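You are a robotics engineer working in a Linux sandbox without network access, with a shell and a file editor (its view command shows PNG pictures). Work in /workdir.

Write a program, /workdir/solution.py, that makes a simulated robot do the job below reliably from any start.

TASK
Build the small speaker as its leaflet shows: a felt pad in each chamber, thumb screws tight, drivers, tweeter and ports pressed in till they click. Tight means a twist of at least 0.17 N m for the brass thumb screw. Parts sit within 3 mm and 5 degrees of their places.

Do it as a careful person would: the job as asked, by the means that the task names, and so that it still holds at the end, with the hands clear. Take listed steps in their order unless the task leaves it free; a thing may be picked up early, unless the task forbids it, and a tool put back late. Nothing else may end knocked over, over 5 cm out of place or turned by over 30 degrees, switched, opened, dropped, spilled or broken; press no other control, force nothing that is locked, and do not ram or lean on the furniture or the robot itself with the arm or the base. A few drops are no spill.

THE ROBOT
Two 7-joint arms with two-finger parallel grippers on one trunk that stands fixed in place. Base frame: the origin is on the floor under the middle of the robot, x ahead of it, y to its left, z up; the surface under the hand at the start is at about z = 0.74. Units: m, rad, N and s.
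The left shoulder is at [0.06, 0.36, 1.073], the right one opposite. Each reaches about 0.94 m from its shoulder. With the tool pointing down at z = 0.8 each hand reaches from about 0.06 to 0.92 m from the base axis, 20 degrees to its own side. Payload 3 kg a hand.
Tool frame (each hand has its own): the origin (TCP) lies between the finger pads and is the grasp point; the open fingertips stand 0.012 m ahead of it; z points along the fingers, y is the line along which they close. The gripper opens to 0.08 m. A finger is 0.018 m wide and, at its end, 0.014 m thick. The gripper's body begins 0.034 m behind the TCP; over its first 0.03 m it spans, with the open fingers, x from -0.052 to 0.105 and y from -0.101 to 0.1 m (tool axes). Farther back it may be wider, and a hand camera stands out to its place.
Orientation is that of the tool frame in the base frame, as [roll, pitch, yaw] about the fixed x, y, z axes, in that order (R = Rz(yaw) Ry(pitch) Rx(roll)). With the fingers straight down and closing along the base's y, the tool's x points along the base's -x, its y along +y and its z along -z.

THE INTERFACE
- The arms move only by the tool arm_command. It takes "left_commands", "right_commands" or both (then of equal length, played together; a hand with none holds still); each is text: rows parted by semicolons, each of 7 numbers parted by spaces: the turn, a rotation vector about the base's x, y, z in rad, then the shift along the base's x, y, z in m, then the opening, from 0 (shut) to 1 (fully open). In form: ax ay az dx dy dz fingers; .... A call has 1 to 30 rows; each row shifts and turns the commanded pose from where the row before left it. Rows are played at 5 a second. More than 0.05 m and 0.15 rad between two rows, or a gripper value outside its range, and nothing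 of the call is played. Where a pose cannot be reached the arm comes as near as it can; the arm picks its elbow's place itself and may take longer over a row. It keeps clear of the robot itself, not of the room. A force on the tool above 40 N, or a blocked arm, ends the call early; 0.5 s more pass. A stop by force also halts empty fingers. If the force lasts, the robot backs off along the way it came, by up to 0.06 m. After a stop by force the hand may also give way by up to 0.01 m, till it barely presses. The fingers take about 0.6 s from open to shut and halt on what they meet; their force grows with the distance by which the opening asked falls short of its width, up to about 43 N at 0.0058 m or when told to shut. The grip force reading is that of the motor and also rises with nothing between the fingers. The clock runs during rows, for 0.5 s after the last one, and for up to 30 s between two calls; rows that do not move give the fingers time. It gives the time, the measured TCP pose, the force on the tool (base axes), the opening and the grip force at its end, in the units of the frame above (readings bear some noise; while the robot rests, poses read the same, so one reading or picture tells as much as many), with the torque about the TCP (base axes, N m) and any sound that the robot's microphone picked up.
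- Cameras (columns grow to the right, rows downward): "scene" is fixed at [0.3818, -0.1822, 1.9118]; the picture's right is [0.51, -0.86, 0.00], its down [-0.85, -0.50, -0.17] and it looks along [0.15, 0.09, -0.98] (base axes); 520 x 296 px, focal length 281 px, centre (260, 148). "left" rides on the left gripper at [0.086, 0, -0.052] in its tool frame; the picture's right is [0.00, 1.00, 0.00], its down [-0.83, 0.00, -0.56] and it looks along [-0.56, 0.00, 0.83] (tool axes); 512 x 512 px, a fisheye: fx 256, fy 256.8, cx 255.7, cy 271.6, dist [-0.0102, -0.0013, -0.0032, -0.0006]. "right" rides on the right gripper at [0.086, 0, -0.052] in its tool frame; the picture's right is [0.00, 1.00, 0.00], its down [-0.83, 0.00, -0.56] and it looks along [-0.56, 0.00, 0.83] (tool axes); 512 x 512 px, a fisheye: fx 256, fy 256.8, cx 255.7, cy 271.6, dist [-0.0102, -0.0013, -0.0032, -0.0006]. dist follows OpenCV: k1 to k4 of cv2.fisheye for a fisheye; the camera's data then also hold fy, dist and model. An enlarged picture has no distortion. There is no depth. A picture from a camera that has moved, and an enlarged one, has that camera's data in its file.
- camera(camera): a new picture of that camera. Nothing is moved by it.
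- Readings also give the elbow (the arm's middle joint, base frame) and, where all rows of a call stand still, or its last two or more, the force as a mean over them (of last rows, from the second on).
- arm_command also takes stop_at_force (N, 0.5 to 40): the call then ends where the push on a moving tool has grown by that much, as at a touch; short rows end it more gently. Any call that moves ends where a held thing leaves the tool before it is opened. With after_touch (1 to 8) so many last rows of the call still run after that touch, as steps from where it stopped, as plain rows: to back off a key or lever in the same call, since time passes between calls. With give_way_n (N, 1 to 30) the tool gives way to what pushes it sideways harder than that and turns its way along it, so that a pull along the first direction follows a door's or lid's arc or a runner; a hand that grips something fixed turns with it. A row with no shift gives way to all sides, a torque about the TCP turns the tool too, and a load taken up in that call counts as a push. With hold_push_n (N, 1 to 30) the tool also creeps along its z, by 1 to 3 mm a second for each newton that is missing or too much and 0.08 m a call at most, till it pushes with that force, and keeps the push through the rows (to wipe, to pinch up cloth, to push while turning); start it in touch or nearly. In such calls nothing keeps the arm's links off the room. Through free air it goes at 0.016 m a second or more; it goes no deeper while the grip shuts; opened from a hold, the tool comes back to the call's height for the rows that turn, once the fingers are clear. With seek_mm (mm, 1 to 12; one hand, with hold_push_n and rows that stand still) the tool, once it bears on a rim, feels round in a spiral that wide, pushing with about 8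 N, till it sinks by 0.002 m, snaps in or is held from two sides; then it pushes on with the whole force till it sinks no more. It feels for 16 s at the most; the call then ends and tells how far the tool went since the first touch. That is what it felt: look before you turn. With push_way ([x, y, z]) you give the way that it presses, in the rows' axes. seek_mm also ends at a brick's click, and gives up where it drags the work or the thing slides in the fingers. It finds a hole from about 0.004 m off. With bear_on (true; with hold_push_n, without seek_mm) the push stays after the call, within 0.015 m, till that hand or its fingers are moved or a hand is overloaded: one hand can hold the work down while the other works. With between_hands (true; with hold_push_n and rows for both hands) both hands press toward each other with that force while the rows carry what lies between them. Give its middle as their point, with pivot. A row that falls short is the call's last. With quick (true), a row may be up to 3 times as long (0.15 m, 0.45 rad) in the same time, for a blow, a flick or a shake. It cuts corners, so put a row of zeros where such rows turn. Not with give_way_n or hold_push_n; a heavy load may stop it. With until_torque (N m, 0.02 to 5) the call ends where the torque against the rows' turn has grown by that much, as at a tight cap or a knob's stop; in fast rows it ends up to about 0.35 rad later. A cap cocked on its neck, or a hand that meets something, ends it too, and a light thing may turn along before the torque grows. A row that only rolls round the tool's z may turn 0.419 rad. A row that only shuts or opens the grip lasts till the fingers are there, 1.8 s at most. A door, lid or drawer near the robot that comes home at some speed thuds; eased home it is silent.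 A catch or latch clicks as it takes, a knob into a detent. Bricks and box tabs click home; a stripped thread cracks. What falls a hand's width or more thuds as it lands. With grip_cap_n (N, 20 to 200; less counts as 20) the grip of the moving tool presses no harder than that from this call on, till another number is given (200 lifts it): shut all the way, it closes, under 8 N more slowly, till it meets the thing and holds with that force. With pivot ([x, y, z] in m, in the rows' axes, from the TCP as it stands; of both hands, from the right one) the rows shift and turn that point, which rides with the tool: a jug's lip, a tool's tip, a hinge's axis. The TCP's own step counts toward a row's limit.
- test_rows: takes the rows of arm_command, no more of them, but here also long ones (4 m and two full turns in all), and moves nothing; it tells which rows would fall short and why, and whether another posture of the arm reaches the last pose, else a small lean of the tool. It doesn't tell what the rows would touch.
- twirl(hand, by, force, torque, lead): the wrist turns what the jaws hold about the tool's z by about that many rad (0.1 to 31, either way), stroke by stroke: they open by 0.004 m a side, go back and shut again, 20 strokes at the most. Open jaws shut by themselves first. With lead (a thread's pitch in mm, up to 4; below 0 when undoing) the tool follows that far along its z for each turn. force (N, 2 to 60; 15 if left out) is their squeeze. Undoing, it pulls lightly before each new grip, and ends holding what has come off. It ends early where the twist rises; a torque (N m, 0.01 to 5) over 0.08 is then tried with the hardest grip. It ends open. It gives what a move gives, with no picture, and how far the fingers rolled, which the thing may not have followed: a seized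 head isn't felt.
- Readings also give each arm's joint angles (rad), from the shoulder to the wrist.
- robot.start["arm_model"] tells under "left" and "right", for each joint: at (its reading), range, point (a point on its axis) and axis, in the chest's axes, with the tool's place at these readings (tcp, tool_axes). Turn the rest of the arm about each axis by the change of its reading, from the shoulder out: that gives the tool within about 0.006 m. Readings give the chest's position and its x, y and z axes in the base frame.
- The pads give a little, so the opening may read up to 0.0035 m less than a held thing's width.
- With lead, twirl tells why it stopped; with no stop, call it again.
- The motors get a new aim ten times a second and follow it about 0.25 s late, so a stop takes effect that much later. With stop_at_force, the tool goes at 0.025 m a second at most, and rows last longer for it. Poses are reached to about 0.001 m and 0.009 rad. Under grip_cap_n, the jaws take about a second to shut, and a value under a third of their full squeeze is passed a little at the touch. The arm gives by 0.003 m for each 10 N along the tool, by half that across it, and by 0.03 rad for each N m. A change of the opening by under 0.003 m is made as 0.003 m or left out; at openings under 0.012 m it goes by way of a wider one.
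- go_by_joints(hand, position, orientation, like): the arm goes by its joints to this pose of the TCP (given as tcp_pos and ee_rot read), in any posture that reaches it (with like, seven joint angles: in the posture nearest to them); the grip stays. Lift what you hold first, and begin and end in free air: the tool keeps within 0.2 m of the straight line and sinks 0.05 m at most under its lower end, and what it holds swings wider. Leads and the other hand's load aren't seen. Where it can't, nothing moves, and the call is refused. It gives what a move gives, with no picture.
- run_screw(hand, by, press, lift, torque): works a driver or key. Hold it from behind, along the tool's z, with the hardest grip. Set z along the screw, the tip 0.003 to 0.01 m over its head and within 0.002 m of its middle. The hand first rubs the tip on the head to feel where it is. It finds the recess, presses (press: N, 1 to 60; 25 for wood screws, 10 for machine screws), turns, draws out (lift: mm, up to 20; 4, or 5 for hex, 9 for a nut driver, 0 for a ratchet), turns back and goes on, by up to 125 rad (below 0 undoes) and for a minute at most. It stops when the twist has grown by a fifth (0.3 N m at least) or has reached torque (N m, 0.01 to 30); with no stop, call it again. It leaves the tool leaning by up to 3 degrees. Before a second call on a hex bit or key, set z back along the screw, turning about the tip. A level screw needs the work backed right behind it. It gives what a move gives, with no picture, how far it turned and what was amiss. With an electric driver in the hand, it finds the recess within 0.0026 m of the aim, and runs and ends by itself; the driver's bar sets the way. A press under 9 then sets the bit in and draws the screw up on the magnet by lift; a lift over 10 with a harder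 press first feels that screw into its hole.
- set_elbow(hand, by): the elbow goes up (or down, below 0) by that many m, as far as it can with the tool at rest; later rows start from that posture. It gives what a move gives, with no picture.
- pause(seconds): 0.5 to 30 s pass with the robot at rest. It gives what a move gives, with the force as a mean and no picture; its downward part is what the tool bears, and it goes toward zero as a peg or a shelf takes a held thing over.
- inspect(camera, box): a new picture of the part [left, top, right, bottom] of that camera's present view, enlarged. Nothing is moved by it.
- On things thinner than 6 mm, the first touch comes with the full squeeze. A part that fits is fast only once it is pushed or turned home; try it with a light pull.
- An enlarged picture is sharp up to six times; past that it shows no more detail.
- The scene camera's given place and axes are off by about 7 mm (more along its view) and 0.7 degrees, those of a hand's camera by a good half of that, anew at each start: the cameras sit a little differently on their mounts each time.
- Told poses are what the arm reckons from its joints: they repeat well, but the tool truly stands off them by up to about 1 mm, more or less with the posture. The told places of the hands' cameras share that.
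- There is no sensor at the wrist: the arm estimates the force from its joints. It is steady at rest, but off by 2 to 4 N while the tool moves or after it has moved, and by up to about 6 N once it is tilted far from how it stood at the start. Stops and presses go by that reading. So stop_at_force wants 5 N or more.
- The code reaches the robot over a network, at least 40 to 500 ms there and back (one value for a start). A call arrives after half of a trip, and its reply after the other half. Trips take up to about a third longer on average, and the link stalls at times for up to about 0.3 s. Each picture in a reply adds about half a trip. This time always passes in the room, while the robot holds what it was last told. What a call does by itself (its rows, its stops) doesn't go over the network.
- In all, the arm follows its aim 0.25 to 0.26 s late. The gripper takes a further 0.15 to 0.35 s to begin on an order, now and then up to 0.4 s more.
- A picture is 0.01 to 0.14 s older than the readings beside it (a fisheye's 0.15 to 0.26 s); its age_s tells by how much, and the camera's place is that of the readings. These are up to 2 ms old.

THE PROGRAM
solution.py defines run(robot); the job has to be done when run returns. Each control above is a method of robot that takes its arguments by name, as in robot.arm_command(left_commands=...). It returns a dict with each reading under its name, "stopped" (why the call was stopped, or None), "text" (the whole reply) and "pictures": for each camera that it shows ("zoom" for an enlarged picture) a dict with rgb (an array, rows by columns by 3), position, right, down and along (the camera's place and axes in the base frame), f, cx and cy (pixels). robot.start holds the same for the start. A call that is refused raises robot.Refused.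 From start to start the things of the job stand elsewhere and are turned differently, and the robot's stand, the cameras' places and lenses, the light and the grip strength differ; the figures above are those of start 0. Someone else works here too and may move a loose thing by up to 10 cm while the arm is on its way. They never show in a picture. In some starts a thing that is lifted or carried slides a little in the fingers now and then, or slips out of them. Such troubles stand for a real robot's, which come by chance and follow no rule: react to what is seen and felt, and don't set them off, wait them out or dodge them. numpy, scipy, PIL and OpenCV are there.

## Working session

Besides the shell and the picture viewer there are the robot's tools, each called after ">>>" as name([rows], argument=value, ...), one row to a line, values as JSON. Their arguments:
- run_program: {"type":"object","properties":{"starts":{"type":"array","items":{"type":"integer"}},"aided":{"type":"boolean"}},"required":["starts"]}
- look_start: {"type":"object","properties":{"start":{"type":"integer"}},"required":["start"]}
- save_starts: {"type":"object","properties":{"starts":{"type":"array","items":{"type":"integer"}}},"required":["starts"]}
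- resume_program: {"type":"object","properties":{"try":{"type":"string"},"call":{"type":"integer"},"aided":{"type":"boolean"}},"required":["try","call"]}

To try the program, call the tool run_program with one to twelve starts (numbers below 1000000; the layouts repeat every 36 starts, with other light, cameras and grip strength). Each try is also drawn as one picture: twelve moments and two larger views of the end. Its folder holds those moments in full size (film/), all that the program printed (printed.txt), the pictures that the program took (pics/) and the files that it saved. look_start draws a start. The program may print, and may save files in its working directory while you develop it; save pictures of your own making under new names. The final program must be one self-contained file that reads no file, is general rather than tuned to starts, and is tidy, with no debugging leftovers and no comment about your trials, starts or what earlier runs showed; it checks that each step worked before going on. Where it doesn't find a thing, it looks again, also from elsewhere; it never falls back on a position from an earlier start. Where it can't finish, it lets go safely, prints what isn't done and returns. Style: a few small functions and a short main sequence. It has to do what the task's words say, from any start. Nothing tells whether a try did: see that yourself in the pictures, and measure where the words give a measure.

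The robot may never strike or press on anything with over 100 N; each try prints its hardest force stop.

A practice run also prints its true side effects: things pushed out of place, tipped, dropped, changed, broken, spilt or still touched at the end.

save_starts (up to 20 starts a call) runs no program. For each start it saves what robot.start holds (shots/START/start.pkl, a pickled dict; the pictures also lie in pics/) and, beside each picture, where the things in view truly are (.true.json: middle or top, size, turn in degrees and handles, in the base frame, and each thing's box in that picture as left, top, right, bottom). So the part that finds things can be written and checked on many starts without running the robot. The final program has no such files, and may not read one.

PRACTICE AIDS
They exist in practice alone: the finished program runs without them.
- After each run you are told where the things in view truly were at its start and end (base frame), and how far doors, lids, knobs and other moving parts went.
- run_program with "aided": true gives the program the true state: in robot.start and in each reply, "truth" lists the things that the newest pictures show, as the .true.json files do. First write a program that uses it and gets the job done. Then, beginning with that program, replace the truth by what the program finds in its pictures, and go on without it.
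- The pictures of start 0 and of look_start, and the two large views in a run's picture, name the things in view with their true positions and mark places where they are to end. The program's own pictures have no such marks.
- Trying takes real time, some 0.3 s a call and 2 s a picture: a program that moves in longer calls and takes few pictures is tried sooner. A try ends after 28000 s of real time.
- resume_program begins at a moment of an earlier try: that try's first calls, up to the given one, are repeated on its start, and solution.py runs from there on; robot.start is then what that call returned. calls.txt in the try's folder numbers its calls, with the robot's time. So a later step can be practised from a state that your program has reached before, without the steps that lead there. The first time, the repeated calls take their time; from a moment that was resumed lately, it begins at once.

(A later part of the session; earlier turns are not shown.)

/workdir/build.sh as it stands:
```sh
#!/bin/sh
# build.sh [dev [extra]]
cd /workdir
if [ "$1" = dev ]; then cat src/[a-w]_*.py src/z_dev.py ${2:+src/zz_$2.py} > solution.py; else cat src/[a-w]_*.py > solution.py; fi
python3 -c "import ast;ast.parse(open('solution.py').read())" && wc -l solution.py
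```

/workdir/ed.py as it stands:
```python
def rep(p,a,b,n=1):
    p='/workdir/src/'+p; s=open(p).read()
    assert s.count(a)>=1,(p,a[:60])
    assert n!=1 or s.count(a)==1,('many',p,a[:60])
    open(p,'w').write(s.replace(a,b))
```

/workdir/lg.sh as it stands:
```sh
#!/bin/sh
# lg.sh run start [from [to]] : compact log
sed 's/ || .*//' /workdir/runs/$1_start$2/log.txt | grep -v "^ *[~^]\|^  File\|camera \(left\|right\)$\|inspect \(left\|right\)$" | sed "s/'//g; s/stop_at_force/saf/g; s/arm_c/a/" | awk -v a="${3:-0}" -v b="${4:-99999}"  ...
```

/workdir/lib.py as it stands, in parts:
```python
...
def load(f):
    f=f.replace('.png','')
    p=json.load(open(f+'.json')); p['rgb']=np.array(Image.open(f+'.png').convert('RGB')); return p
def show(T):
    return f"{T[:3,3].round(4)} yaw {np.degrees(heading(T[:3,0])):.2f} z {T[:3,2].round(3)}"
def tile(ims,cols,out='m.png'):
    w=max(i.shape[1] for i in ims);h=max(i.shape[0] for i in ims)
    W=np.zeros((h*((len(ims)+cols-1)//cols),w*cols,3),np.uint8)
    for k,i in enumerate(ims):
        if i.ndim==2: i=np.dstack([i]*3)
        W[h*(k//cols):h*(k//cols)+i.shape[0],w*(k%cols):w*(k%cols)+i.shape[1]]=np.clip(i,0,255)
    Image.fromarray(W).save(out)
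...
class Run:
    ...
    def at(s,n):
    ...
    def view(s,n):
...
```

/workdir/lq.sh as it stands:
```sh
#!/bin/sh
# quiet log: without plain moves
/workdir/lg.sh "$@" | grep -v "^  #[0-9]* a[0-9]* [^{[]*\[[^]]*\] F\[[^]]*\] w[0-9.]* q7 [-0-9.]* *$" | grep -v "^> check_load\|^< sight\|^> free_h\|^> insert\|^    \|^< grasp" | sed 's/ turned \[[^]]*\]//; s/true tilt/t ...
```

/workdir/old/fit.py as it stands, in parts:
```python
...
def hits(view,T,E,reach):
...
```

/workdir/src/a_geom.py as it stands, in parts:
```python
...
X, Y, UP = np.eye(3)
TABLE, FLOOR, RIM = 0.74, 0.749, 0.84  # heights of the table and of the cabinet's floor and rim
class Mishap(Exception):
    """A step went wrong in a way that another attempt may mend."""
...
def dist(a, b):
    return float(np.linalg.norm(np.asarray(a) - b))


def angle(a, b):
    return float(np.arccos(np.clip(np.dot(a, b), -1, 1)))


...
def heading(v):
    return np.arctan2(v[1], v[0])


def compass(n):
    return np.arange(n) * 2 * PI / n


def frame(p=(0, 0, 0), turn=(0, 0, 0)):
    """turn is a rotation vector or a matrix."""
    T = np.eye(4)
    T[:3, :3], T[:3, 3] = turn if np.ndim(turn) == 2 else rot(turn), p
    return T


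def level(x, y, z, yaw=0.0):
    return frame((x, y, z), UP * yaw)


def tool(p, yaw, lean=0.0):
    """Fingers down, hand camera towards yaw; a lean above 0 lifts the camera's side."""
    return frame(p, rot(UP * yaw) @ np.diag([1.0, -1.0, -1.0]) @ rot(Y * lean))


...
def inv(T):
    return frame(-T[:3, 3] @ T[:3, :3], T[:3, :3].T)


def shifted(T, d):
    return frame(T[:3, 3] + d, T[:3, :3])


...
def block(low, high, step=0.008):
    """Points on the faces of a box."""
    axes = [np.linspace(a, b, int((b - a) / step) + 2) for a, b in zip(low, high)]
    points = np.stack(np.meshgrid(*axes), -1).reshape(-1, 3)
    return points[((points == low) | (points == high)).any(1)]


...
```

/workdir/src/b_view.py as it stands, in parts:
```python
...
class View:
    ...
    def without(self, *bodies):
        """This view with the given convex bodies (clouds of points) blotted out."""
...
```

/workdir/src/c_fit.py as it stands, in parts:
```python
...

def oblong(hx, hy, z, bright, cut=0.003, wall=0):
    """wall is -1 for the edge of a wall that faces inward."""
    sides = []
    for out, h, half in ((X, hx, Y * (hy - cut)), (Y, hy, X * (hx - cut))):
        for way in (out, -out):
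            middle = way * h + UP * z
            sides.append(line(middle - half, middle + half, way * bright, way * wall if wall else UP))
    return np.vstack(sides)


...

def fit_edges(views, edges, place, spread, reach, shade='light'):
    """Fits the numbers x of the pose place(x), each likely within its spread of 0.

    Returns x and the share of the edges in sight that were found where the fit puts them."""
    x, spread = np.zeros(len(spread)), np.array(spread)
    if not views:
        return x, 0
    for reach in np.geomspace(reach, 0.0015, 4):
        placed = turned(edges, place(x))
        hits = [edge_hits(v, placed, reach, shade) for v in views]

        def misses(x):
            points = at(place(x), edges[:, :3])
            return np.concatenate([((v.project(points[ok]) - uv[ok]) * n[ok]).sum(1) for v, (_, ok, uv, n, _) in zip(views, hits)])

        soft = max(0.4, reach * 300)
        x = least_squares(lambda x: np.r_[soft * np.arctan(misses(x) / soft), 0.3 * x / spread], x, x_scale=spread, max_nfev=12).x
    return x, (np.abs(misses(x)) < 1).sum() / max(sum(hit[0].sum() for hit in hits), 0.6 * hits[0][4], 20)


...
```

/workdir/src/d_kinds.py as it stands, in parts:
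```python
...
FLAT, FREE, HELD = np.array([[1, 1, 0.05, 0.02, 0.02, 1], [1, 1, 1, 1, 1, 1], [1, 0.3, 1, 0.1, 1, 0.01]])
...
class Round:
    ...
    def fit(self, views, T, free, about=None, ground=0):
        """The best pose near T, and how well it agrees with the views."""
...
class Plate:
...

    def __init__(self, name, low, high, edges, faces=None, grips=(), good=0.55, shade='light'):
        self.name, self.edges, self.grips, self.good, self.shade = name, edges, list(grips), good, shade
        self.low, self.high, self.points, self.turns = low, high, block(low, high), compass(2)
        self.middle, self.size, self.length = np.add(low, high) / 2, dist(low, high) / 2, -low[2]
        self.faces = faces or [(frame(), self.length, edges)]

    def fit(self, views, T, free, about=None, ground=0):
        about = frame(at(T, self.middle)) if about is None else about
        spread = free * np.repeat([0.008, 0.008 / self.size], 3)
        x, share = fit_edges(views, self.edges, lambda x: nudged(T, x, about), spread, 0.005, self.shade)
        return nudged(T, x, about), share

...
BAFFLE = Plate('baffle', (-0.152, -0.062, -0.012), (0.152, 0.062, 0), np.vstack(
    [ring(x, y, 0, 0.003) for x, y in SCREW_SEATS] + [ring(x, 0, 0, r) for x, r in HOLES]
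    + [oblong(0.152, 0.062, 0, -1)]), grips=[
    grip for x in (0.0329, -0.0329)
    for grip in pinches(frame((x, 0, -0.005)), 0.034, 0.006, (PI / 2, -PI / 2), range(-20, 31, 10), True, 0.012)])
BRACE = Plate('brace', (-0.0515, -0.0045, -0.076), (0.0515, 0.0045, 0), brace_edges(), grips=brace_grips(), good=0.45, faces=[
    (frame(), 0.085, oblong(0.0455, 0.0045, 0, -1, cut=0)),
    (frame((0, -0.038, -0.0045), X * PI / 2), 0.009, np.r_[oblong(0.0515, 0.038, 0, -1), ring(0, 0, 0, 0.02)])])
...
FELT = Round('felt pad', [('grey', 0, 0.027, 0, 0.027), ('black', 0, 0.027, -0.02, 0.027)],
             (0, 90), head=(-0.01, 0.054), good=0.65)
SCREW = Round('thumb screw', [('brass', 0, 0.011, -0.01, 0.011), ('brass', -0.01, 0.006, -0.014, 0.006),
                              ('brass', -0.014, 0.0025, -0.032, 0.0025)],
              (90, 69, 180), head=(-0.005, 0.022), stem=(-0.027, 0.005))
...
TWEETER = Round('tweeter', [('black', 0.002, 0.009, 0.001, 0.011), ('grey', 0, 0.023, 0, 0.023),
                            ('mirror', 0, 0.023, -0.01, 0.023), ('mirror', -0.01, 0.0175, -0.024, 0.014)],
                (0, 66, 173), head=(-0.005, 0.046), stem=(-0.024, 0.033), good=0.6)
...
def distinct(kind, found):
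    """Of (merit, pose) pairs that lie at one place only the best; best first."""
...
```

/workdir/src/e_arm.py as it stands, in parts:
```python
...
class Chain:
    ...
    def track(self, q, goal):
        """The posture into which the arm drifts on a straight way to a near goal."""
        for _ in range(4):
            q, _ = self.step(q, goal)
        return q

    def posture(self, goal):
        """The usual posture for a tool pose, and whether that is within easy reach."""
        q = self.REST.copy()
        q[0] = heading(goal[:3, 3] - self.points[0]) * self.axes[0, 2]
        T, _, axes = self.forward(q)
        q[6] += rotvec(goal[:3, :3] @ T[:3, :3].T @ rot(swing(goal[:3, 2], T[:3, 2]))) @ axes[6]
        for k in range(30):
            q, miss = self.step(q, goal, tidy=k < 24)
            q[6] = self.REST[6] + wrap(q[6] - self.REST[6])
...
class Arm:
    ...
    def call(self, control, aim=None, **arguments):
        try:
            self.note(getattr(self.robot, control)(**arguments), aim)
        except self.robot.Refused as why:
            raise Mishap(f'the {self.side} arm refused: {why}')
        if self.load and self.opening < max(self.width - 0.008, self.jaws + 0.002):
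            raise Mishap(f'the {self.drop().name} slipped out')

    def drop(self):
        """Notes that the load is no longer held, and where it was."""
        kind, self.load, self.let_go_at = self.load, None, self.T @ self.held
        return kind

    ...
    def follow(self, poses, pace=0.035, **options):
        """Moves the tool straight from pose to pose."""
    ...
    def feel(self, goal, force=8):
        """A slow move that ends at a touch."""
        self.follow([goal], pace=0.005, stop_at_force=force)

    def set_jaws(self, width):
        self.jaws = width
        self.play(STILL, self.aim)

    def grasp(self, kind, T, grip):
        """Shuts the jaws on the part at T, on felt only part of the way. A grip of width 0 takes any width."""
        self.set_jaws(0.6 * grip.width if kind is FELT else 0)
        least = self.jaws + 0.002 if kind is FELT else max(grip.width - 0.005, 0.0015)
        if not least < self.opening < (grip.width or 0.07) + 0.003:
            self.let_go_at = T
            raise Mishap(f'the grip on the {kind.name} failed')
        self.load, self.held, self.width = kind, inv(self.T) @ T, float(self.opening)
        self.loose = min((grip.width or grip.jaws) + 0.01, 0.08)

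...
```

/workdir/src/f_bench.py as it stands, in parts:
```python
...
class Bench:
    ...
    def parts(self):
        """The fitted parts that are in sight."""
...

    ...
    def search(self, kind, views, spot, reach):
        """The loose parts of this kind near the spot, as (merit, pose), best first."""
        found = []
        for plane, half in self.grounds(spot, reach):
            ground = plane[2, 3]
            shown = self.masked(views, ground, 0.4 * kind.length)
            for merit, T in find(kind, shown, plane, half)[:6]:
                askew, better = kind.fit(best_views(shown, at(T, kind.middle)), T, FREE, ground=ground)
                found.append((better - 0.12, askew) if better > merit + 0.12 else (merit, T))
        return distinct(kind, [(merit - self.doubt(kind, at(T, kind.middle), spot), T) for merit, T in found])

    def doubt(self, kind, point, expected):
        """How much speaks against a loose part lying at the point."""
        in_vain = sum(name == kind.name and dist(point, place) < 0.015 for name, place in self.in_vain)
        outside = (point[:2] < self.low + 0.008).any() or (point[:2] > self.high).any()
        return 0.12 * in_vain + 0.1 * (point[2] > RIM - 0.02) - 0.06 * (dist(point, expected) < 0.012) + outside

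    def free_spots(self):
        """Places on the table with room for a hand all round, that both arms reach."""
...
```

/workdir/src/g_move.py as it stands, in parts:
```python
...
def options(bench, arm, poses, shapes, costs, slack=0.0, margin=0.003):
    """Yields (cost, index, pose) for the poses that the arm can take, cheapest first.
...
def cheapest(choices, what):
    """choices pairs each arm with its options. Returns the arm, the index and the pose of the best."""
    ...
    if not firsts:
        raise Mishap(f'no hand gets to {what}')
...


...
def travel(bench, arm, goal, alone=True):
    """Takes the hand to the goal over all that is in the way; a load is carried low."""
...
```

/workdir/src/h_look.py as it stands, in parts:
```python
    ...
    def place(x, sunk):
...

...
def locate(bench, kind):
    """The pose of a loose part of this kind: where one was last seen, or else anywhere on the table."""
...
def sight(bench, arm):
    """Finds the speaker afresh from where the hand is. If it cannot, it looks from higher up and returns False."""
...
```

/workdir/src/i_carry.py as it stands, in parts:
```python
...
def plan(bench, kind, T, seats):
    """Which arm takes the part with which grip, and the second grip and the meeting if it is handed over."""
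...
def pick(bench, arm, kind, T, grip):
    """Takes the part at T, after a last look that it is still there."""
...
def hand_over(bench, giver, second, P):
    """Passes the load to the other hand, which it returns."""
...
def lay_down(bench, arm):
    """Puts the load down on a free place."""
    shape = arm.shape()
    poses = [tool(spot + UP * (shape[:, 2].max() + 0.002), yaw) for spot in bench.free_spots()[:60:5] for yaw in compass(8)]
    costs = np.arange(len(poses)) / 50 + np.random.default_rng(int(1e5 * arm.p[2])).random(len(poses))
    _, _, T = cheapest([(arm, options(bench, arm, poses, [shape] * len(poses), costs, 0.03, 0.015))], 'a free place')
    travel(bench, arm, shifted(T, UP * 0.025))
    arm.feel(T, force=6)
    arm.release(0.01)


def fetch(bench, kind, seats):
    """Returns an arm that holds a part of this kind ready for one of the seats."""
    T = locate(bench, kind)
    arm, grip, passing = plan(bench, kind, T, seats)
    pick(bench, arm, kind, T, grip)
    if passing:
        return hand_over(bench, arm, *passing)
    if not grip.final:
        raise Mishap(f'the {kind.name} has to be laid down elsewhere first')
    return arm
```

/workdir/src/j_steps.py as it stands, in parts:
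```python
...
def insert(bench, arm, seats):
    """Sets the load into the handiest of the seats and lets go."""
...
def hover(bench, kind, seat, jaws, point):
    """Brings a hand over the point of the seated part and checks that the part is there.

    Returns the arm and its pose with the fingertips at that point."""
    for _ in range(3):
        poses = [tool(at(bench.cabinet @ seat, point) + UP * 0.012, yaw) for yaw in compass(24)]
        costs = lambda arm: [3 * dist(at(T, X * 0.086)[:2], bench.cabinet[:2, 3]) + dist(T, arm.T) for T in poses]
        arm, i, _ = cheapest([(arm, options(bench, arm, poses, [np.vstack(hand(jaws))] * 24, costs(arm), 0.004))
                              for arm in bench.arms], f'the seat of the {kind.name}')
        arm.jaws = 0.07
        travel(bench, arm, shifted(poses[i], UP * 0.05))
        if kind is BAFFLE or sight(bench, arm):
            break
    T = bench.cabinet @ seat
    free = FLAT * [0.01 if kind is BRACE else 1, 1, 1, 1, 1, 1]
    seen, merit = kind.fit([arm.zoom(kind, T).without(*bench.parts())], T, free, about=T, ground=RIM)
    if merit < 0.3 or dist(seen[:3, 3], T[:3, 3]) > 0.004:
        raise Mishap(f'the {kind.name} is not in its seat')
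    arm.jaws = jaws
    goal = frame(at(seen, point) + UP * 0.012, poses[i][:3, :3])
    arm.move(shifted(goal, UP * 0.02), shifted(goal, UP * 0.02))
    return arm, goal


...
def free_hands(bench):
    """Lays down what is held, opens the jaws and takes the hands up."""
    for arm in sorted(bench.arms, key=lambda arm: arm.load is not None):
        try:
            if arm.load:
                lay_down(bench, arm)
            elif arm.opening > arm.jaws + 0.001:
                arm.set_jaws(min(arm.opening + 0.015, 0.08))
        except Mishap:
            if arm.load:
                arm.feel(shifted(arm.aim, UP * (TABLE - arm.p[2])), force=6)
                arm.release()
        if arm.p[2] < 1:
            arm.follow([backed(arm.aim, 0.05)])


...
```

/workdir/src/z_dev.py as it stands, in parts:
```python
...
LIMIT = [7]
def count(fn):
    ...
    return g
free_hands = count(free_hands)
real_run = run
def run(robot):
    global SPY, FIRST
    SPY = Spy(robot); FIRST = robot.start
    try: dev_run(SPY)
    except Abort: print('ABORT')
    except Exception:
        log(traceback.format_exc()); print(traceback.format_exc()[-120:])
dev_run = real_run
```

```bash
cd /workdir && W=230 ./lq.sh 020 12 45 130 | head -90
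```

```text
  #47 a6 t194.8 L p[0.7457,0.0291,0.7773] F[-0.4,0.3,2.1] w0.0461 q7 -2.311 {saf: 8} 
  fit sight cabinet merit 0.95 moved [ 0.5 -0.2 -0.3] [err [ 2.  -1.9 -0.3] tt 0 yaw -90.0]
  fit check_load baffle merit 0.99 moved [ 1.9 -0.7 -0.1] [err [ 1.8 -0.8  0.3] tt 0 yaw 90.0]
< check_load 0s True held [-0.0008  0.0313  0.0032] z [ 0.172  0.002 -0.985] [err [ 1.8 -0.8  0.3] tt 0 yaw 90.0]
  #56 a5 t215.2 L p[0.5889,0.0045,0.8556] F[-0.3,-0.5,-1.0] w0.0342 q7 0.51 {saf: 8} [stopped in row 3 (left hand): TOUCH]
  #57 a2 t220.7 L p[0.5895,0.0079,0.8493] F[0.0,-1.3,0.3] w0.0339 q7 0.503 {hold_push_n: 8,seek_mm: 4,push_way: [0,0,-1]} [the left tool went since the first touch: [0.0005,0.0035,-0.0063],stopped in row 2 (left hand): it sank and
  #58 a3 t222.2 L p[0.5904,0.0079,0.8491] F[1.8,-1.1,-2.5] w0.0339 q7 0.501 {saf: 8} [stopped in row 3 (left hand): TOUCH]
  fit sight cabinet merit 0.96 moved [-0.5  0.1 -0.1] [err [ 1.5 -1.7 -0.1] tt 0 yaw -90.0]
  fit check_load baffle merit 0.98 moved [-0.2  0.1  0.3] [err [ 0.7 -1.2  0.3] tt 4 yaw 90.0]
< check_load 0s True held [-0.0005  0.0314  0.003 ] z [ 0.106  0.011 -0.994] [err [ 0.7 -1.2  0.3] tt 4 yaw 90.0]
  #64 a5 t232.8 L p[0.5903,0.006,0.8553] F[-0.3,-0.2,-2.3] w0.0339 q7 0.538 {saf: 8} [stopped in row 3 (left hand): TOUCH]
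  #65 a2 t241.1 L p[0.5874,0.0087,0.8427] F[-0.2,-0.2,-1.2] w0.0339 q7 0.545 {hold_push_n: 8,seek_mm: 4,push_way: [0,0,-1]} [the left tool went since the first touch: [-0.0032,0.0028,-0.0123],stopped in row 2 (left hand): it sank 
> finished [0. 0. 0.]
  fit hover baffle merit 0.92 moved [-1.7  2.1  0.3] [err [ 1.8 -1.7  0.3] tt 0 yaw 89.0]
  #70 a7 t251.3 L p[0.589,0.0716,0.8521] F[0.4,0.5,2.1] w0.0 q7 0.492 {saf: 6} [stopped in row 6 (left hand): TOUCH]
  #71 a10 t254.4 L p[0.589,0.0716,0.8521] F[-2.7,2.5,10.4] w0.0 q7 0.492 {hold_push_n: 10} 
< finished 0s True
> fetch ===== driver (2 to go) after call 71
< search 11s driver 0.66 [0.79  0.373 0.725] t153 | 0.64 [ 0.329 -0.228  0.783] t0 | 0.62 [0.682 0.285 0.724] t163 | 0.60 [ 0.449 -0.032  0.783] t0 | 0.54 [0.411 0.267 0.749] t93 | 0.37 [ 0.502 -0.406  0.772] t76
< search 3s driver 0.77 [0.788 0.37  0.73 ] t163 | 0.73 [0.677 0.275 0.728] t163 | 0.39 [0.721 0.578 0.719] t90 | -0.51 [0.668 0.51  0.713] t90
< locate 16s [0.7883 0.3704 0.7296] yaw 179.9 tilt 163 [err [334.9 400.1 -11.9] tt 0 yaw 123.0]
< plan 0s left final False w 0.044 lean 3 cam -180 meet [0.42  0.08  0.913] giver lean 82 cam 90 taker lean 82 cam -90
  fit pick driver merit 0.67 moved [5.5 2.2 0. ] [err [340.9 400.1 -11.9] tt 0 yaw 123.0]
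  #82 a7 t297.8 L p[0.7841,0.3676,0.7676] F[0.3,-0.2,2.2] w0.064 q7 0.068 {saf: 8} 
!! grasp: the grip on the driver failed
> fetch ===== driver (2 to go) after call 84
< search 4s driver 0.73 [0.677 0.276 0.73 ] t164 | 0.68 [0.723 0.359 0.728] t180 | 0.35 [0.677 0.571 0.772] t76 | 0.27 [0.721 0.58  0.724] t90 | -0.56 [0.664 0.508 0.71 ] t90
< locate 5s [0.723  0.3588 0.7282] yaw 180.0 tilt 180 [err [276.  388.8 -12.3] tt 0 yaw 123.0]
< plan 0s left final False w 0.044 lean 0 cam -165 meet [0.42 0.14 0.89] giver lean 90 cam -63 taker lean 90 cam 180
  fit pick driver merit 0.59 moved [7.5 4.1 0. ] [err [283.5 393.  -12.3] tt 0 yaw 123.0]
  #94 a7 t328.9 L p[0.7311,0.3623,0.7681] F[0.0,-0.2,2.4] w0.064 q7 0.178 {saf: 8} 
!! grasp: the grip on the driver failed
> fetch ===== driver (2 to go) after call 97
< search 6s driver 0.69 [0.679 0.276 0.728] t168 | 0.33 [0.86  0.412 0.833] t88 | 0.19 [0.865 0.447 0.772] t76 | 0.12 [0.631 0.572 0.753] t88 | 0.11 [0.898 0.434 0.741] t180 | 0.07 [0.931 0.331 0.784] t59
< search 7s driver 0.85 [ 0.328 -0.227  0.783] t0 | 0.56 [ 0.466 -0.416  0.772] t76 | -0.73 [ 0.427 -0.334  0.745] t13 | -0.79 [ 0.429 -0.127  0.735] t12 | -0.79 [ 0.416 -0.14   0.772] t76 | -0.91 [ 0.425 -0.138  0.772] t76
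< locate 14s [ 0.3279 -0.2269  0.783 ] yaw 0.0 tilt 0 [err [ 0.9 -0.9 -0.5] tt 0 yaw 126.0]
< plan 2s left final True w 0.06 lean 0 cam 180
  #113 a30 t399.7 L p[0.3806,-0.132,0.8955] F[-0.1,1.3,1.5] w0.08 q7 1.122  [heard: thud]
  fit pick driver merit 0.92 moved [1.9 0.  0. ] [err [ 2.8 -0.9 -0.5] tt 0 yaw 126.0]
  #117 a7 t407.5 L p[0.3297,-0.2288,0.7855] F[-0.8,0.1,1.8] w0.08 q7 1.335 {saf: 8} 
  fit sight baffle merit 0.64 moved [-2.1  2.2 -0.1] [err [ 1.4 -1.6 -0.1] tt 0 yaw 89.0]
  fit check_load driver merit 0.86 moved [ 1.7 -2.3  0.4] [err [ 1.7  0.4 -0.4] tt 0 yaw -175.0]
  fit check_load driver merit 0.87 moved [4.8 2.4 0.8] [err [ 1.9 -0.1  0.1] tt 0 yaw -175.0]
< check_load 0s True held [ 0.001  -0.0006  0.0022] z [-0.015  0.001 -1.   ] [err [ 1.7  0.4 -0.4] tt 0 yaw -175.0]
  #124 a9 t423.3 L p[0.5894,0.1123,0.8856] F[-1.3,1.4,0.9] w0.0586 q7 1.508 {saf: 8} [stopped in row 3 (left hand): TOUCH]
  #125 a2 t429.8 L p[0.5881,0.1157,0.8523] F[-0.6,1.6,2.0] w0.0586 q7 1.501 {hold_push_n: 8,seek_mm: 4,push_way: [0,0,-1]} [the left tool went since the first touch: [-0.002,0.0022,-0.0329],stopped in row 2 (left hand): it sank an
> finished [0.074 0.    0.01 ]
  fit sight baffle merit 0.91 moved [-0.2 -1.5 -0.5] [err [ 1.2 -1.1 -0.5] tt 0 yaw 89.0]
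  fit hover driver merit 0.92 moved [-0.4  0.4 -0. ] [err [ 1.2 -0.7 -0.3] tt 0 yaw -175.0]
```

```bash
cd /workdir && grep -n "camera\|inspect" runs/020_start5/log.txt | sed -n 28,44p | cut -c1-60; cat > t38.py <<'E'
from lib import *
r=Run(20,5); b=r.at(90)
ims=[]
for n in [k for k in r.files if 72<=k<=104 and r.files[k][1]=='camera' and k not in (88,90,92)][:6]:
    v=r.view(n); im=v.rgb.copy(); ims.append(im); print(n)
tile(ims,3)
E
python3 t38.py
```

```text
122:  #81 camera right
125:  #82 inspect right
135:  #89 camera right
137:  #91 camera right
139:  #93 camera right
144:  #95 inspect right
154:  #102 camera right
157:  #104 camera right
160:  #106 camera right
163:  #108 camera right
166:  #110 camera right
169:  #112 camera right
172:  #114 camera right
175:  #116 camera right
189:  #125 camera right
191:  #127 camera right
193:  #129 camera right
75
81
89
91
93
102
```

View /workdir/m.png

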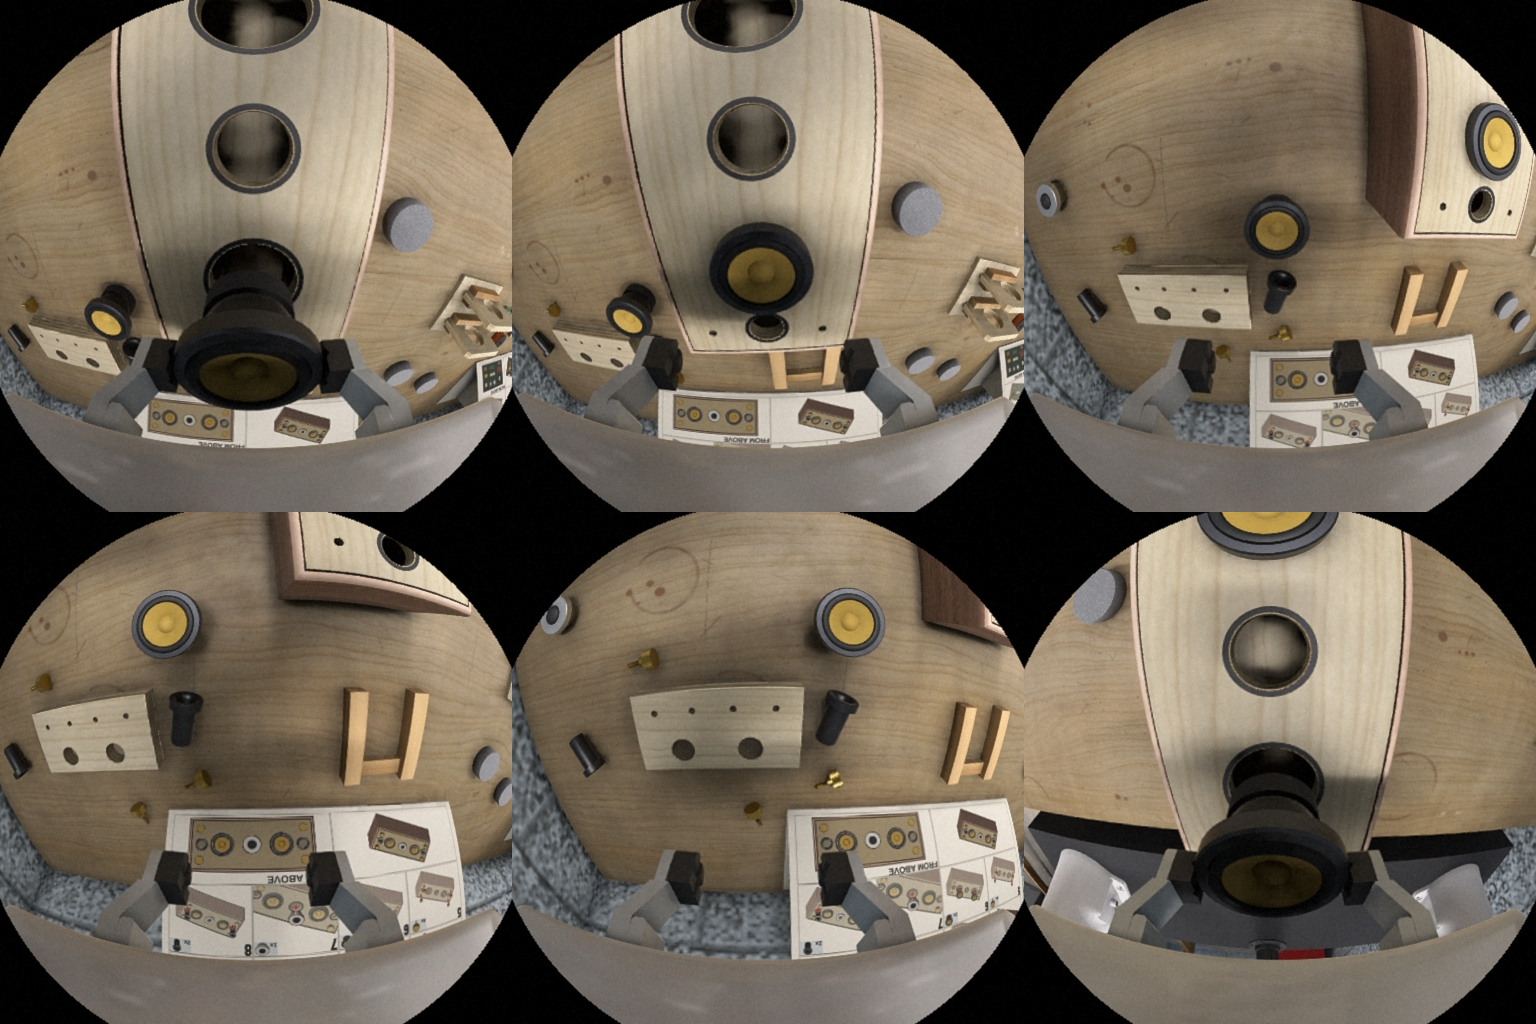

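```bash
cd /workdir; W=250 ./lq.sh 020 3 44 100 | head -50; grep -h "40 N\|force on the tool" runs/020_start8/log.txt | grep -v TOUCH | cut -c1-330; python3 - <<'E'
import glob,json,collections
c=collections.Counter()
for f in glob.glob('/workdir/shots/*/pics/*scene*.true.json')+glob.glob('/workdir/shots/*/*scene*.true.json'):
    d=json.load(open(f)); d=d if isinstance(d,list) else d.get('things',d)
    for t in d:
        if any(k in t['name'] for k in('screw','port','driver','tweeter')): c[t['name'],round(t['centre'][2],3),t.get('tilt')]+=1
print(c)
E
```

```text
  #46 a6 t165.9 L p[0.7521,0.0643,0.7769] F[0.5,0.7,-0.6] w0.0461 q7 -2.583 {saf: 8} 
  fit sight cabinet merit 0.95 moved [ 0.1 -0.4  0. ] [err [-1.2  0.2  0. ] tt 0 yaw 2.0]
  fit check_load baffle merit 0.91 moved [-1.9  1.9  0.4] [err [-1.3  0.   0.4] tt 0 yaw 2.0]
  fit check_load baffle merit 0.92 moved [-1.8 -4.  -0.7] [err [-1.3  0.   0.4] tt 0 yaw 2.0]
< check_load 0s True held [0.0012 0.0313 0.0028] z [ 0.176  0.002 -0.984] [err [-1.3  0.   0.4] tt 0 yaw 2.0]
  #54 a5 t179.2 L p[0.4764,0.1401,0.8479] F[-0.2,1.6,-3.3] w0.0343 q7 -0.841 {saf: 8} [stopped in row 5 (left hand): TOUCH]
  #55 a2 t195.1 L p[0.4701,0.1446,0.8421] F[0.0,1.6,1.0] w0.0343 q7 -0.862 {hold_push_n: 8,seek_mm: 4,push_way: [0,0,-1]} [the left tool went since the first touch: [-0.0063,0.0046,-0.0058],stopped in row 2 (left hand): the force on the tool passed i
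> finished [0. 0. 0.]
  fit hover baffle merit 0.94 moved [-4.   4.6  0.1] [err [-1.3  0.8  0.2] tt 0 yaw 2.0]
< finished 0s False
> fetch ===== baffle (1 to go) after call 59
< search 7s baffle 0.78 [0.502 0.147 0.84 ] t0 | 0.28 [0.356 0.147 0.847] t0 | 0.21 [0.633 0.149 0.847] t0 | 0.17 [0.547 0.014 0.752] t0 | 0.17 [0.619 0.276 0.753] t0 | 0.16 [0.564 0.394 0.779] t0
< locate 8s [0.5019 0.1467 0.8399] yaw -178.9 tilt 0 [err [-1.1  0.7 -0.1] tt 0 yaw 2.0]
< plan 0s left final True w 0.034 lean 0 cam 91
  fit pick baffle merit 0.93 moved [0.  0.2 0.4] [err [-1.1  0.9  0.3] tt 0 yaw 2.0]
  #69 a7 t229.1 L p[0.5358,0.1474,0.8405] F[0.1,0.6,0.1] w0.0463 q7 -1.138 {saf: 8} 
  fit sight cabinet merit 0.88 moved [-3.6  4.4  0. ] [err [0.  0.6 0. ] tt 0 yaw 2.0]
  fit check_load baffle merit 0.90 moved [0.  0.9 0.3] [err [-1.1  1.4  0.4] tt 0 yaw 2.0]
  fit check_load baffle merit 0.90 moved [-0.2  6.9  0.3] [err [-1.1  1.4  0.4] tt 0 yaw 2.0]
< check_load 0s True held [ 0.0014 -0.034  -0.    ] z [ 0.005  0.002 -1.   ] [err [-1.1  1.4  0.4] tt 0 yaw 2.0]
  #77 a5 t239.7 L p[0.5381,0.1457,0.8527] F[0.7,3.3,-2.3] w0.0338 q7 -1.14 {saf: 8} [stopped in row 3 (left hand): TOUCH]
  #78 a2 t249.2 L p[0.5347,0.1455,0.8403] F[-1.1,0.5,-2.2] w0.0338 q7 -1.133 {hold_push_n: 8,seek_mm: 4,push_way: [0,0,-1]} [the left tool went since the first touch: [-0.0036,0.0002,-0.0094],stopped in row 2 (left hand): it sank and bears again,or i
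> finished [0. 0. 0.]
  fit hover baffle merit 0.98 moved [-1.5 -1.2  0.3] [err [-1.4  1.5  0.3] tt 0 yaw 2.0]
  #83 a7 t256.8 L p[0.534,0.1466,0.8523] F[0.0,1.8,0.1] w0.0 q7 -1.15 {saf: 6} [stopped in row 6 (left hand): TOUCH]
  #84 a10 t259.5 L p[0.5341,0.1465,0.8523] F[-3.2,3.5,9.5] w0.0 q7 -1.152 {hold_push_n: 10} 
< finished 0s True
> fetch ===== driver (2 to go) after call 84
< search 13s driver 0.66 [ 0.41  -0.144  0.783] t0 | 0.66 [ 0.468 -0.402  0.783] t0 | 0.63 [0.809 0.343 0.726] t155 | 0.62 [0.704 0.411 0.724] t162 | 0.53 [0.754 0.25  0.749] t86 | 0.23 [ 0.765 -0.024  0.744] t90
< search 2s driver 0.88 [ 0.41  -0.143  0.783] t0 | -0.12 [0.383 0.09  0.794] t80 | -0.12 [0.494 0.082 0.794] t71 | -0.75 [ 0.407 -0.     0.734] t12 | -0.78 [ 0.401 -0.014  0.772] t76
< locate 16s [ 0.4104 -0.1434  0.783 ] yaw 0.0 tilt 0 [err [ 0.4  0.6 -0.5] tt 0 yaw 72.0]
< plan 1s left final True w 0.06 lean 0 cam 180
  fit pick driver merit 0.94 moved [0.  0.8 0. ] [err [ 0.4  1.4 -0.5] tt 0 yaw 72.0]
  #100 a7 t320.2 L p[0.411,-0.142,0.7852] F[-0.2,0.5,-1.3] w0.0799 q7 1.152 {saf: 8} 
  #79 arm_c9 t234.3 R p[0.5639,0.1021,0.8526] F[0.7,-1.2,-0.8] w0.0593 q7 1.073 {'stop_at_force': 8} ['stopped in row 9 (right hand): the force on the tool passed its limit at 40 N (the readings are from after the stop)'] || [0.269, 0.775, 0.564, 1.641, -0.513, 0.878, 1.073] || rot[-3.14, 0.004, 3.105] g25.6 M[0.14, 0.05, 0.11]
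Counter({('brass thumb screw', 0.751, 90): 71, ('cone driver', 0.762, 0): 36, ('port tube', 0.755, 83): 35, ('dome tweeter', 0.753, 0): 18, ('port tube', 0.754, 83): 1, ('brass thumb screw', 0.764, 2): 1})
```

```bash
cd /workdir && grep -h "stopped in row" runs/01[5-9]*/log.txt runs/020*/log.txt | grep -v TOUCH | sed 's/.*stopped in row [0-9]* ([a-z]* hand): //; s/ ||.*//' | cut -c1-110 | sort | uniq -c | sort -rn; grep -h -A1 "left the tool\|leaves the tool\|has left" runs/01[5-9]*/log.txt | sed 's/ ||.*//' | cut -c1-220 | head -40
```

```text
     21 it sank and bears again,or is held from two sides']
     13 the arm was blocked (forearm on something outside)']
     10 the force on the tool passed its limit at 40 N (the readings are from after the stop)']
      9 the arm was blocked']
      8 the held thing left the tool']
  #89 arm_c2 t305.2 R p[0.4541,-0.2341,0.8407] F[1.7,0.1,0.0] w0.0 q7 1.182  ['stopped in row 2 (right hand): the held thing left the tool']
!! fetch: the brace slipped out
--
  #260 arm_c2 t819.6 L p[0.6778,0.2842,0.7861] F[-0.3,-0.2,0.4] w0.0464 q7 0.302  ['stopped in row 2 (left hand): the held thing left the tool']
!! fetch: the felt pad slipped out
--
  #262 arm_c12 t824.6 L p[0.764,0.353,0.9374] F[-1.1,0.3,0.1] w0.0454 q7 -0.023  ['heard: thud','stopped in row 11 (left hand): the held thing left the tool']
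!! locate: the left arm fell short
--
  #69 arm_c20 t246.5 R p[0.5292,0.0115,1.0873] F[0.4,-0.7,-0.6] w0.0 q7 0.695  ['heard: thud','stopped in row 20 (right hand): the held thing left the tool']
!! sight: the baffle slipped out
--
  #124 arm_c18 t422.6 L p[0.5287,0.0107,1.0893] F[-1.9,2.8,1.4] w0.0 q7 0.668  ['heard: thud','stopped in row 16 (left hand): the held thing left the tool']
!! sight: the baffle slipped out
--
  #120 arm_c24 t377.9 R p[0.4242,-0.244,0.8224] F[0.8,-0.9,-0.1] w0.0 q7 -0.698  ['stopped in row 18 (right hand): the held thing left the tool']
!! lay_down: the thumb screw slipped out
--
  #93 arm_c21 t294.0 L p[0.4531,-0.187,0.8278] F[-1.4,0.7,1.1] w0.0 q7 -1.433  ['stopped in row 4 (left hand): the held thing left the tool']
!! hand_over: the thumb screw slipped out
--
  #109 arm_c18 t395.0 L p[0.461,-0.2185,0.8568] F[0.1,-0.7,0.6] w0.0 q7 -0.583  ['stopped in row 17 (left hand): the held thing left the tool']
!! hand_over: the thumb screw slipped out
```

```bash
cd /workdir && python3 - <<'E'
from ed import rep
# (a) floor on the edges that count
rep('c_fit.py', "def oblong(hx, hy, z, bright, cut=0.003, wall=0):", "def oblong(hx, hy, z, bright, cut=0.003, wall=0, step=0.004):")
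rep('c_fit.py', "way * bright, way * wall if wall else UP))", "way * bright, way * wall if wall else UP, step))")
rep('c_fit.py', "def fit_edges(views, edges, place, spread, reach, shade='light'):", "def fit_edges(views, edges, place, spread, reach, shade='light', shown=0.6):")
rep('c_fit.py', """    Returns x and the share of the edges in sight that were found where the fit puts them.\"\"\"""",
 """    Returns x and the share of the edges in sight that were found where the fit puts them.
    At least the share shown of the edges counts as in sight.\"\"\"""")
rep('c_fit.py', "0.6 * hits[0][4], 20)", "shown * hits[0][4], 20)")
rep('d_kinds.py', """good=0.55, shade='light'):
        self.name, self.edges, self.grips, self.good, self.shade = name, edges, list(grips), good, shade""",
"""good=0.55, shade='light', shown=0.6):
        self.name, self.edges, self.grips, self.good, self.shade, self.shown = name, edges, list(grips), good, shade, shown""")
rep('d_kinds.py', "spread, 0.005, self.shade)", "spread, 0.005, self.shade, self.shown)")
rep('d_kinds.py', "+ [oblong(0.152, 0.062, 0, -1)]), grips=[", "+ [oblong(0.152, 0.062, 0, -1, step=0.007)]), shown=0.3, grips=[")
# (b) failed grips, shifted loads
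rep('e_arm.py', """        if self.load and self.opening < max(self.width - 0.008, self.jaws + 0.002):
            raise Mishap(f'the {self.drop().name} slipped out')
""", """        if self.load and self.opening < self.jaws + 0.002:
            raise Mishap(f'the {self.drop().name} slipped out')
        if self.load and self.opening < self.width - 0.008:
            self.width = float(self.opening)
            raise Mishap(f'the {self.load.name} has shifted in the fingers')
""")
rep('e_arm.py', """        least = self.jaws + 0.002 if kind is FELT else max(grip.width - 0.005, 0.0015)
        if not least < self.opening < (grip.width or 0.07) + 0.003:
            self.let_go_at = T
""", """        least = max(self.jaws + 0.002, (grip.width - 0.005) * (kind is not FELT))
        if not least < self.opening < (grip.width or 0.07) + 0.003:
            self.let_go_at = T
            self.set_jaws(grip.jaws)
""")
rep('e_arm.py', "self.follow([goal], pace=0.005, stop_at_force=force)", "self.follow([goal], pace=0.003, stop_at_force=force)")
rep('j_steps.py', """            elif arm.opening > arm.jaws + 0.001:
                arm.set_jaws(min(arm.opening + 0.015, 0.08))
""", "")
rep('j_steps.py', '"""Lays down what is held, opens the jaws and takes the hands up."""', '"""Lays down what is held and takes the hands up."""')
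# (c) sunk parts
rep('f_bench.py', """        return distinct(kind, [(merit - self.doubt(kind, at(T, kind.middle), spot), T) for merit, T in found])

    def doubt(self, kind, point, expected):
        \"\"\"How much speaks against a loose part lying at the point.\"\"\"
""", """        return distinct(kind, [(merit - self.doubt(kind, T, spot), T) for merit, T in found])

    def doubt(self, kind, T, expected):
        \"\"\"How much speaks against a loose part lying at T.\"\"\"
        point, sunk = at(T, kind.middle), max(TABLE - 0.004 - at(T, kind.points)[:, 2].min(), 0)
""")
rep('f_bench.py', "- 0.06 * (dist(point, expected) < 0.012) + outside", "- 0.06 * (dist(point, expected) < 0.012) + 30 * sunk + outside")
# (d)
rep('j_steps.py', "dist(seen[:3, 3], T[:3, 3]) > 0.004:", "dist(seen[:3, 3], T[:3, 3]) > (0.012 if kind is BAFFLE else 0.004):")
# (f) productive lay-down
rep('i_carry.py', """    \"\"\"Puts the load down on a free place.\"\"\"
    shape = arm.shape()
    poses = [tool(spot + UP * (shape[:, 2].max() + 0.002), yaw) for spot in bench.free_spots()[:60:5] for yaw in compass(8)]
    costs = np.arange(len(poses)) / 50 + np.random.default_rng(int(1e5 * arm.p[2])).random(len(poses))
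    _, _, T = cheapest([(arm, options(bench, arm, poses, [shape] * len(poses), costs, 0.03, 0.015))], 'a free place')
    travel(bench, arm, shifted(T, UP * 0.025))
    arm.feel(T, force=6)
""", """    \"\"\"Puts the load down on a free place, tilted as nearly as can be the way it is best picked up.\"\"\"
    shape, kind, poses, costs = arm.shape(), arm.load, [], []
    for (k, spot), yaw, lean in product(enumerate(bench.free_spots()[:60:6]), compass(8), np.radians(range(-20, 51, 10))):
        T = tool(spot, yaw, lean)
        poses.append(shifted(T, UP * (TABLE - at(T @ arm.held, kind.points)[:, 2].min())))
        costs.append(0.15 * k + 5 * abs(angle((T @ arm.held)[:3, 2], UP) - kind.tilts[0]))
    costs += np.random.default_rng(int(1e5 * arm.p[2])).random(len(poses))
    _, _, T = cheapest([(arm, options(bench, arm, poses, [shape] * len(poses), costs, 0.03, 0.015))], 'a free place')
    travel(bench, arm, shifted(T, UP * 0.02))
    arm.feel(shifted(T, -UP * 0.003), force=6)
""")
rep('d_kinds.py', "self.low, self.high, self.points, self.turns = low, high, block(low, high), compass(2)", "self.low, self.high, self.points, self.turns, self.tilts = low, high, block(low, high), compass(2), [0]")
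rep('i_carry.py', """    T = locate(bench, kind)
    arm, grip, passing = plan(bench, kind, T, seats)
    pick(bench, arm, kind, T, grip)
    if passing:
        return hand_over(bench, arm, *passing)
    if not grip.final:
        raise Mishap(f'the {kind.name} has to be laid down elsewhere first')
    return arm
""", """    for _ in range(4):
        T = locate(bench, kind)
        arm, grip, passing = plan(bench, kind, T, seats)
        pick(bench, arm, kind, T, grip)
        if passing:
            return hand_over(bench, arm, *passing)
        if grip.final:
            return arm
        lay_down(bench, arm)
        bench.leads[kind].insert(0, arm.let_go_at)
    raise Mishap(f'no good grip on the {kind.name} was found')
""")
rep('i_carry.py', '"""Returns an arm that holds a part of this kind ready for one of the seats."""', '"""Returns an arm that holds a part of this kind ready for one of the seats. An awkward one is first laid down elsewhere."""')
rep('z_dev.py', "free_hands = count(free_hands)\n", """free_hands = count(free_hands)
def progress(fn):
    def g(*a):
        r = fn(*a)
        if r: LIMIT[0] = 6
        return r
    return g
finished = progress(finished)
""")
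E
sed -n 1,60p t27.py
```

```text
from lib import *
for s,calls,spot in ((3,(38,40),(0.54,0.347)),(10,(60,62),(0.48,0.02)),(12,(81,83),(0.46,-0.24)),(12,(38,40),(0.59,0.317))):
    r=Run(15,s); b=r.at(calls[0]); 
    if b.leads[BRACE]: b.leads[BRACE].pop(0)
    V=[r.view(min(k for k in r.files if k>=n)) for n in calls]
    t0=time.time(); F=b.search(BRACE,V,np.r_[spot,0.787],0.13)
    print(s,round(time.time()-t0),' | '.join(f"{m:.2f} {at(T,BRACE.middle).round(3)} t{np.degrees(angle(T[:3,2],UP)):.0f}" for m,T in F[:4]))
for s,calls,spot in ((12,(186,188),(0.39,0.27)),(12,(234,236),(0.688,0.113)),(12,(265,267),(0.68,0.28))):
    r=Run(15,s); b=r.at(calls[0]); 
    V=[r.view(min(k for k in r.files if k>=n)) for n in calls]
    t0=time.time(); F=b.search(FELT,V,np.r_[spot,0.75],0.13)
    print(s,round(time.time()-t0),' | '.join(f"{m:.2f} {at(T,FELT.middle).round(3)} t{np.degrees(angle(T[:3,2],UP)):.0f}" for m,T in F[:4]))
```

```bash
cd /workdir && cat > t39.py <<'E'
from lib import *
r=Run(20,5); b=r.at(90)
old=level(*b.cabinet[:2,3],RIM,heading(b.cabinet[:3,0]))
for n in (75,81,102,104):
    v=r.view(n).without(*b.parts())
    out=[]
    for d in ((0,0),(0.003,0),(0.02,0),(0.05,0),(0.074,0),(0,0.02)):
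        T,m=BAFFLE.fit([v],old@level(*d,0),FLAT); out.append(f"{m:.2f} {((T[:2,3]-old[:2,3])*1000).round(1)}")
    print(n,out)
# lay_down dry run
arm=b.arms[1]
class Stop(Exception): pass
def travel(bench,arm,T): print(show(T), np.degrees(angle((T@arm.held)[:3,2],UP)), at(T@arm.held,arm.load.points)[:,2].min()); raise Stop
for kind,tilt in ((SCREW,69),(TWEETER,66),(FELT,90),(BAFFLE,0),(BRACE,90)):
    arm.load,arm.width=kind,0.022
    P=frame((0.5,-0.2,0.755),Y*np.radians(tilt))
    if kind in (BAFFLE,BRACE): arm.held=inv(kind.grips[2 if kind is BAFFLE else -1].G)
    else: arm.held=inv(tool(P[:3,3]+UP*0.002,0))@P
    t0=time.time()
    try: lay_down(b,arm)
    except Stop: print(kind.name,time.time()-t0)
E
python3 t39.py
```

```text
75 ['0.66 [1.7 0.3]', '0.66 [1.7 0.3]', '0.29 [24.7  1.7]', '0.30 [49.   3.2]', '0.28 [68.1  4.5]', '0.09 [ 2.3 20.5]']
81 ['1.00 [ 0.1 -0. ]', '1.00 [ 0.1 -0. ]', '0.41 [23.5  1.5]', '0.38 [52.9  3.4]', '0.26 [78.6  5. ]', '0.17 [-3.  21.8]']
102 ['0.59 [-0.4 -0.9]', '0.59 [-0.4 -0.9]', '0.33 [22.5  0.6]', '0.32 [53.6  2.6]', '0.31 [74.2  3.9]', '0.09 [-0.7 22.5]']
104 ['0.96 [-0.3 -0.5]', '0.96 [-0.3 -0.5]', '0.36 [14.5  0.4]', '0.42 [47.2  2.5]', '0.42 [76.9  4.4]', '0.14 [-4.9 21. ]']Traceback (most recent call last):
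  File "/workdir/src/e_arm.py", line 115, in call
    self.note(getattr(self.robot, control)(**arguments), aim)
              ~~~~~~~^^^^^^^^^^^^^^^^^^^^^
AttributeError: type object 'R' has no attribute 'arm_command'

During handling of the above exception, another exception occurred:

Traceback (most recent call last):
  File "/workdir/t39.py", line 20, in <module>
    try: lay_down(b,arm)
         ~~~~~~~~^^^^^^^
  File "/workdir/src/i_carry.py", line 136, in lay_down
    travel(bench, arm, shifted(T, UP * 0.02))
    ~~~~~~^^^^^^^^^^^^^^^^^^^^^^^^^^^^^^^^^^^
  File "/workdir/src/g_move.py", line 72, in travel
    park(bench, bench.other(arm))
    ~~~~^^^^^^^^^^^^^^^^^^^^^^^^^
  File "/workdir/src/g_move.py", line 92, in park
    travel(bench, arm, arm.home, alone=False)
    ~~~~~~^^^^^^^^^^^^^^^^^^^^^^^^^^^^^^^^^^^
  File "/workdir/src/g_move.py", line 85, in travel
    glide(bench, arm, [poses[0], *poses, poses[-1], goal])
    ~~~~~^^^^^^^^^^^^^^^^^^^^^^^^^^^^^^^^^^^^^^^^^^^^^^^^^
  File "/workdir/src/g_move.py", line 66, in glide
    arm.move(*poses)
    ~~~~~~~~^^^^^^^^
  File "/workdir/src/e_arm.py", line 148, in move
    self.follow(list(poses))
    ~~~~~~~~~~~^^^^^^^^^^^^^
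  File "/workdir/src/e_arm.py", line 142, in follow
    self.play([*steps, np.zeros(6)], aims[-1], **options)
    ~~~~~~~~~^^^^^^^^^^^^^^^^^^^^^^^^^^^^^^^^^^^^^^^^^^^^
  File "/workdir/src/e_arm.py", line 131, in play
    self.call('arm_command', aim, **{self.side + '_commands': rows}, **options)
    ~~~~~~~~~^^^^^^^^^^^^^^^^^^^^^^^^^^^^^^^^^^^^^^^^^^^^^^^^^^^^^^^^^^^^^^^^^^
  File "/workdir/src/e_arm.py", line 116, in call
    except self.robot.Refused as why:
           ^^^^^^^^^^^^^^^^^^
AttributeError: type object 'R' has no attribute 'Refused'
```

```bash
cd /workdir && sed -i 's/^for kind,tilt in/import lib; lib.travel=travel\nfor kind,tilt in/' t39.py && python3 t39.py | tail -10 && ./build.sh dev
```

```text
[ 0.48   -0.18    0.7759] yaw -135.00 z [ 0.242  0.242 -0.94 ] 89.0 0.7628022683234401
thumb screw 0.2514619827270508
[ 0.46   -0.18    0.7897] yaw 90.00 z [ 0.     0.766 -0.643] 15.999999999999995 0.761500009536743
tweeter 0.2052905559539795
[ 0.46   -0.18    0.7955] yaw 90.00 z [ 0.     0.766 -0.643] 40.00000000000001 0.7615000095367431
felt pad 0.2139441967010498
[ 0.44   -0.24    0.7749] yaw -135.00 z [ 0.123  0.123 -0.985] 8.537736462515939e-07 0.7619716896538188
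baffle 0.28391265869140625
[ 0.46   -0.18    0.7928] yaw 90.00 z [ 0.     0.766 -0.643] 54.99999999999999 0.761500009536743
brace 0.21704411506652832
1550 solution.py
```

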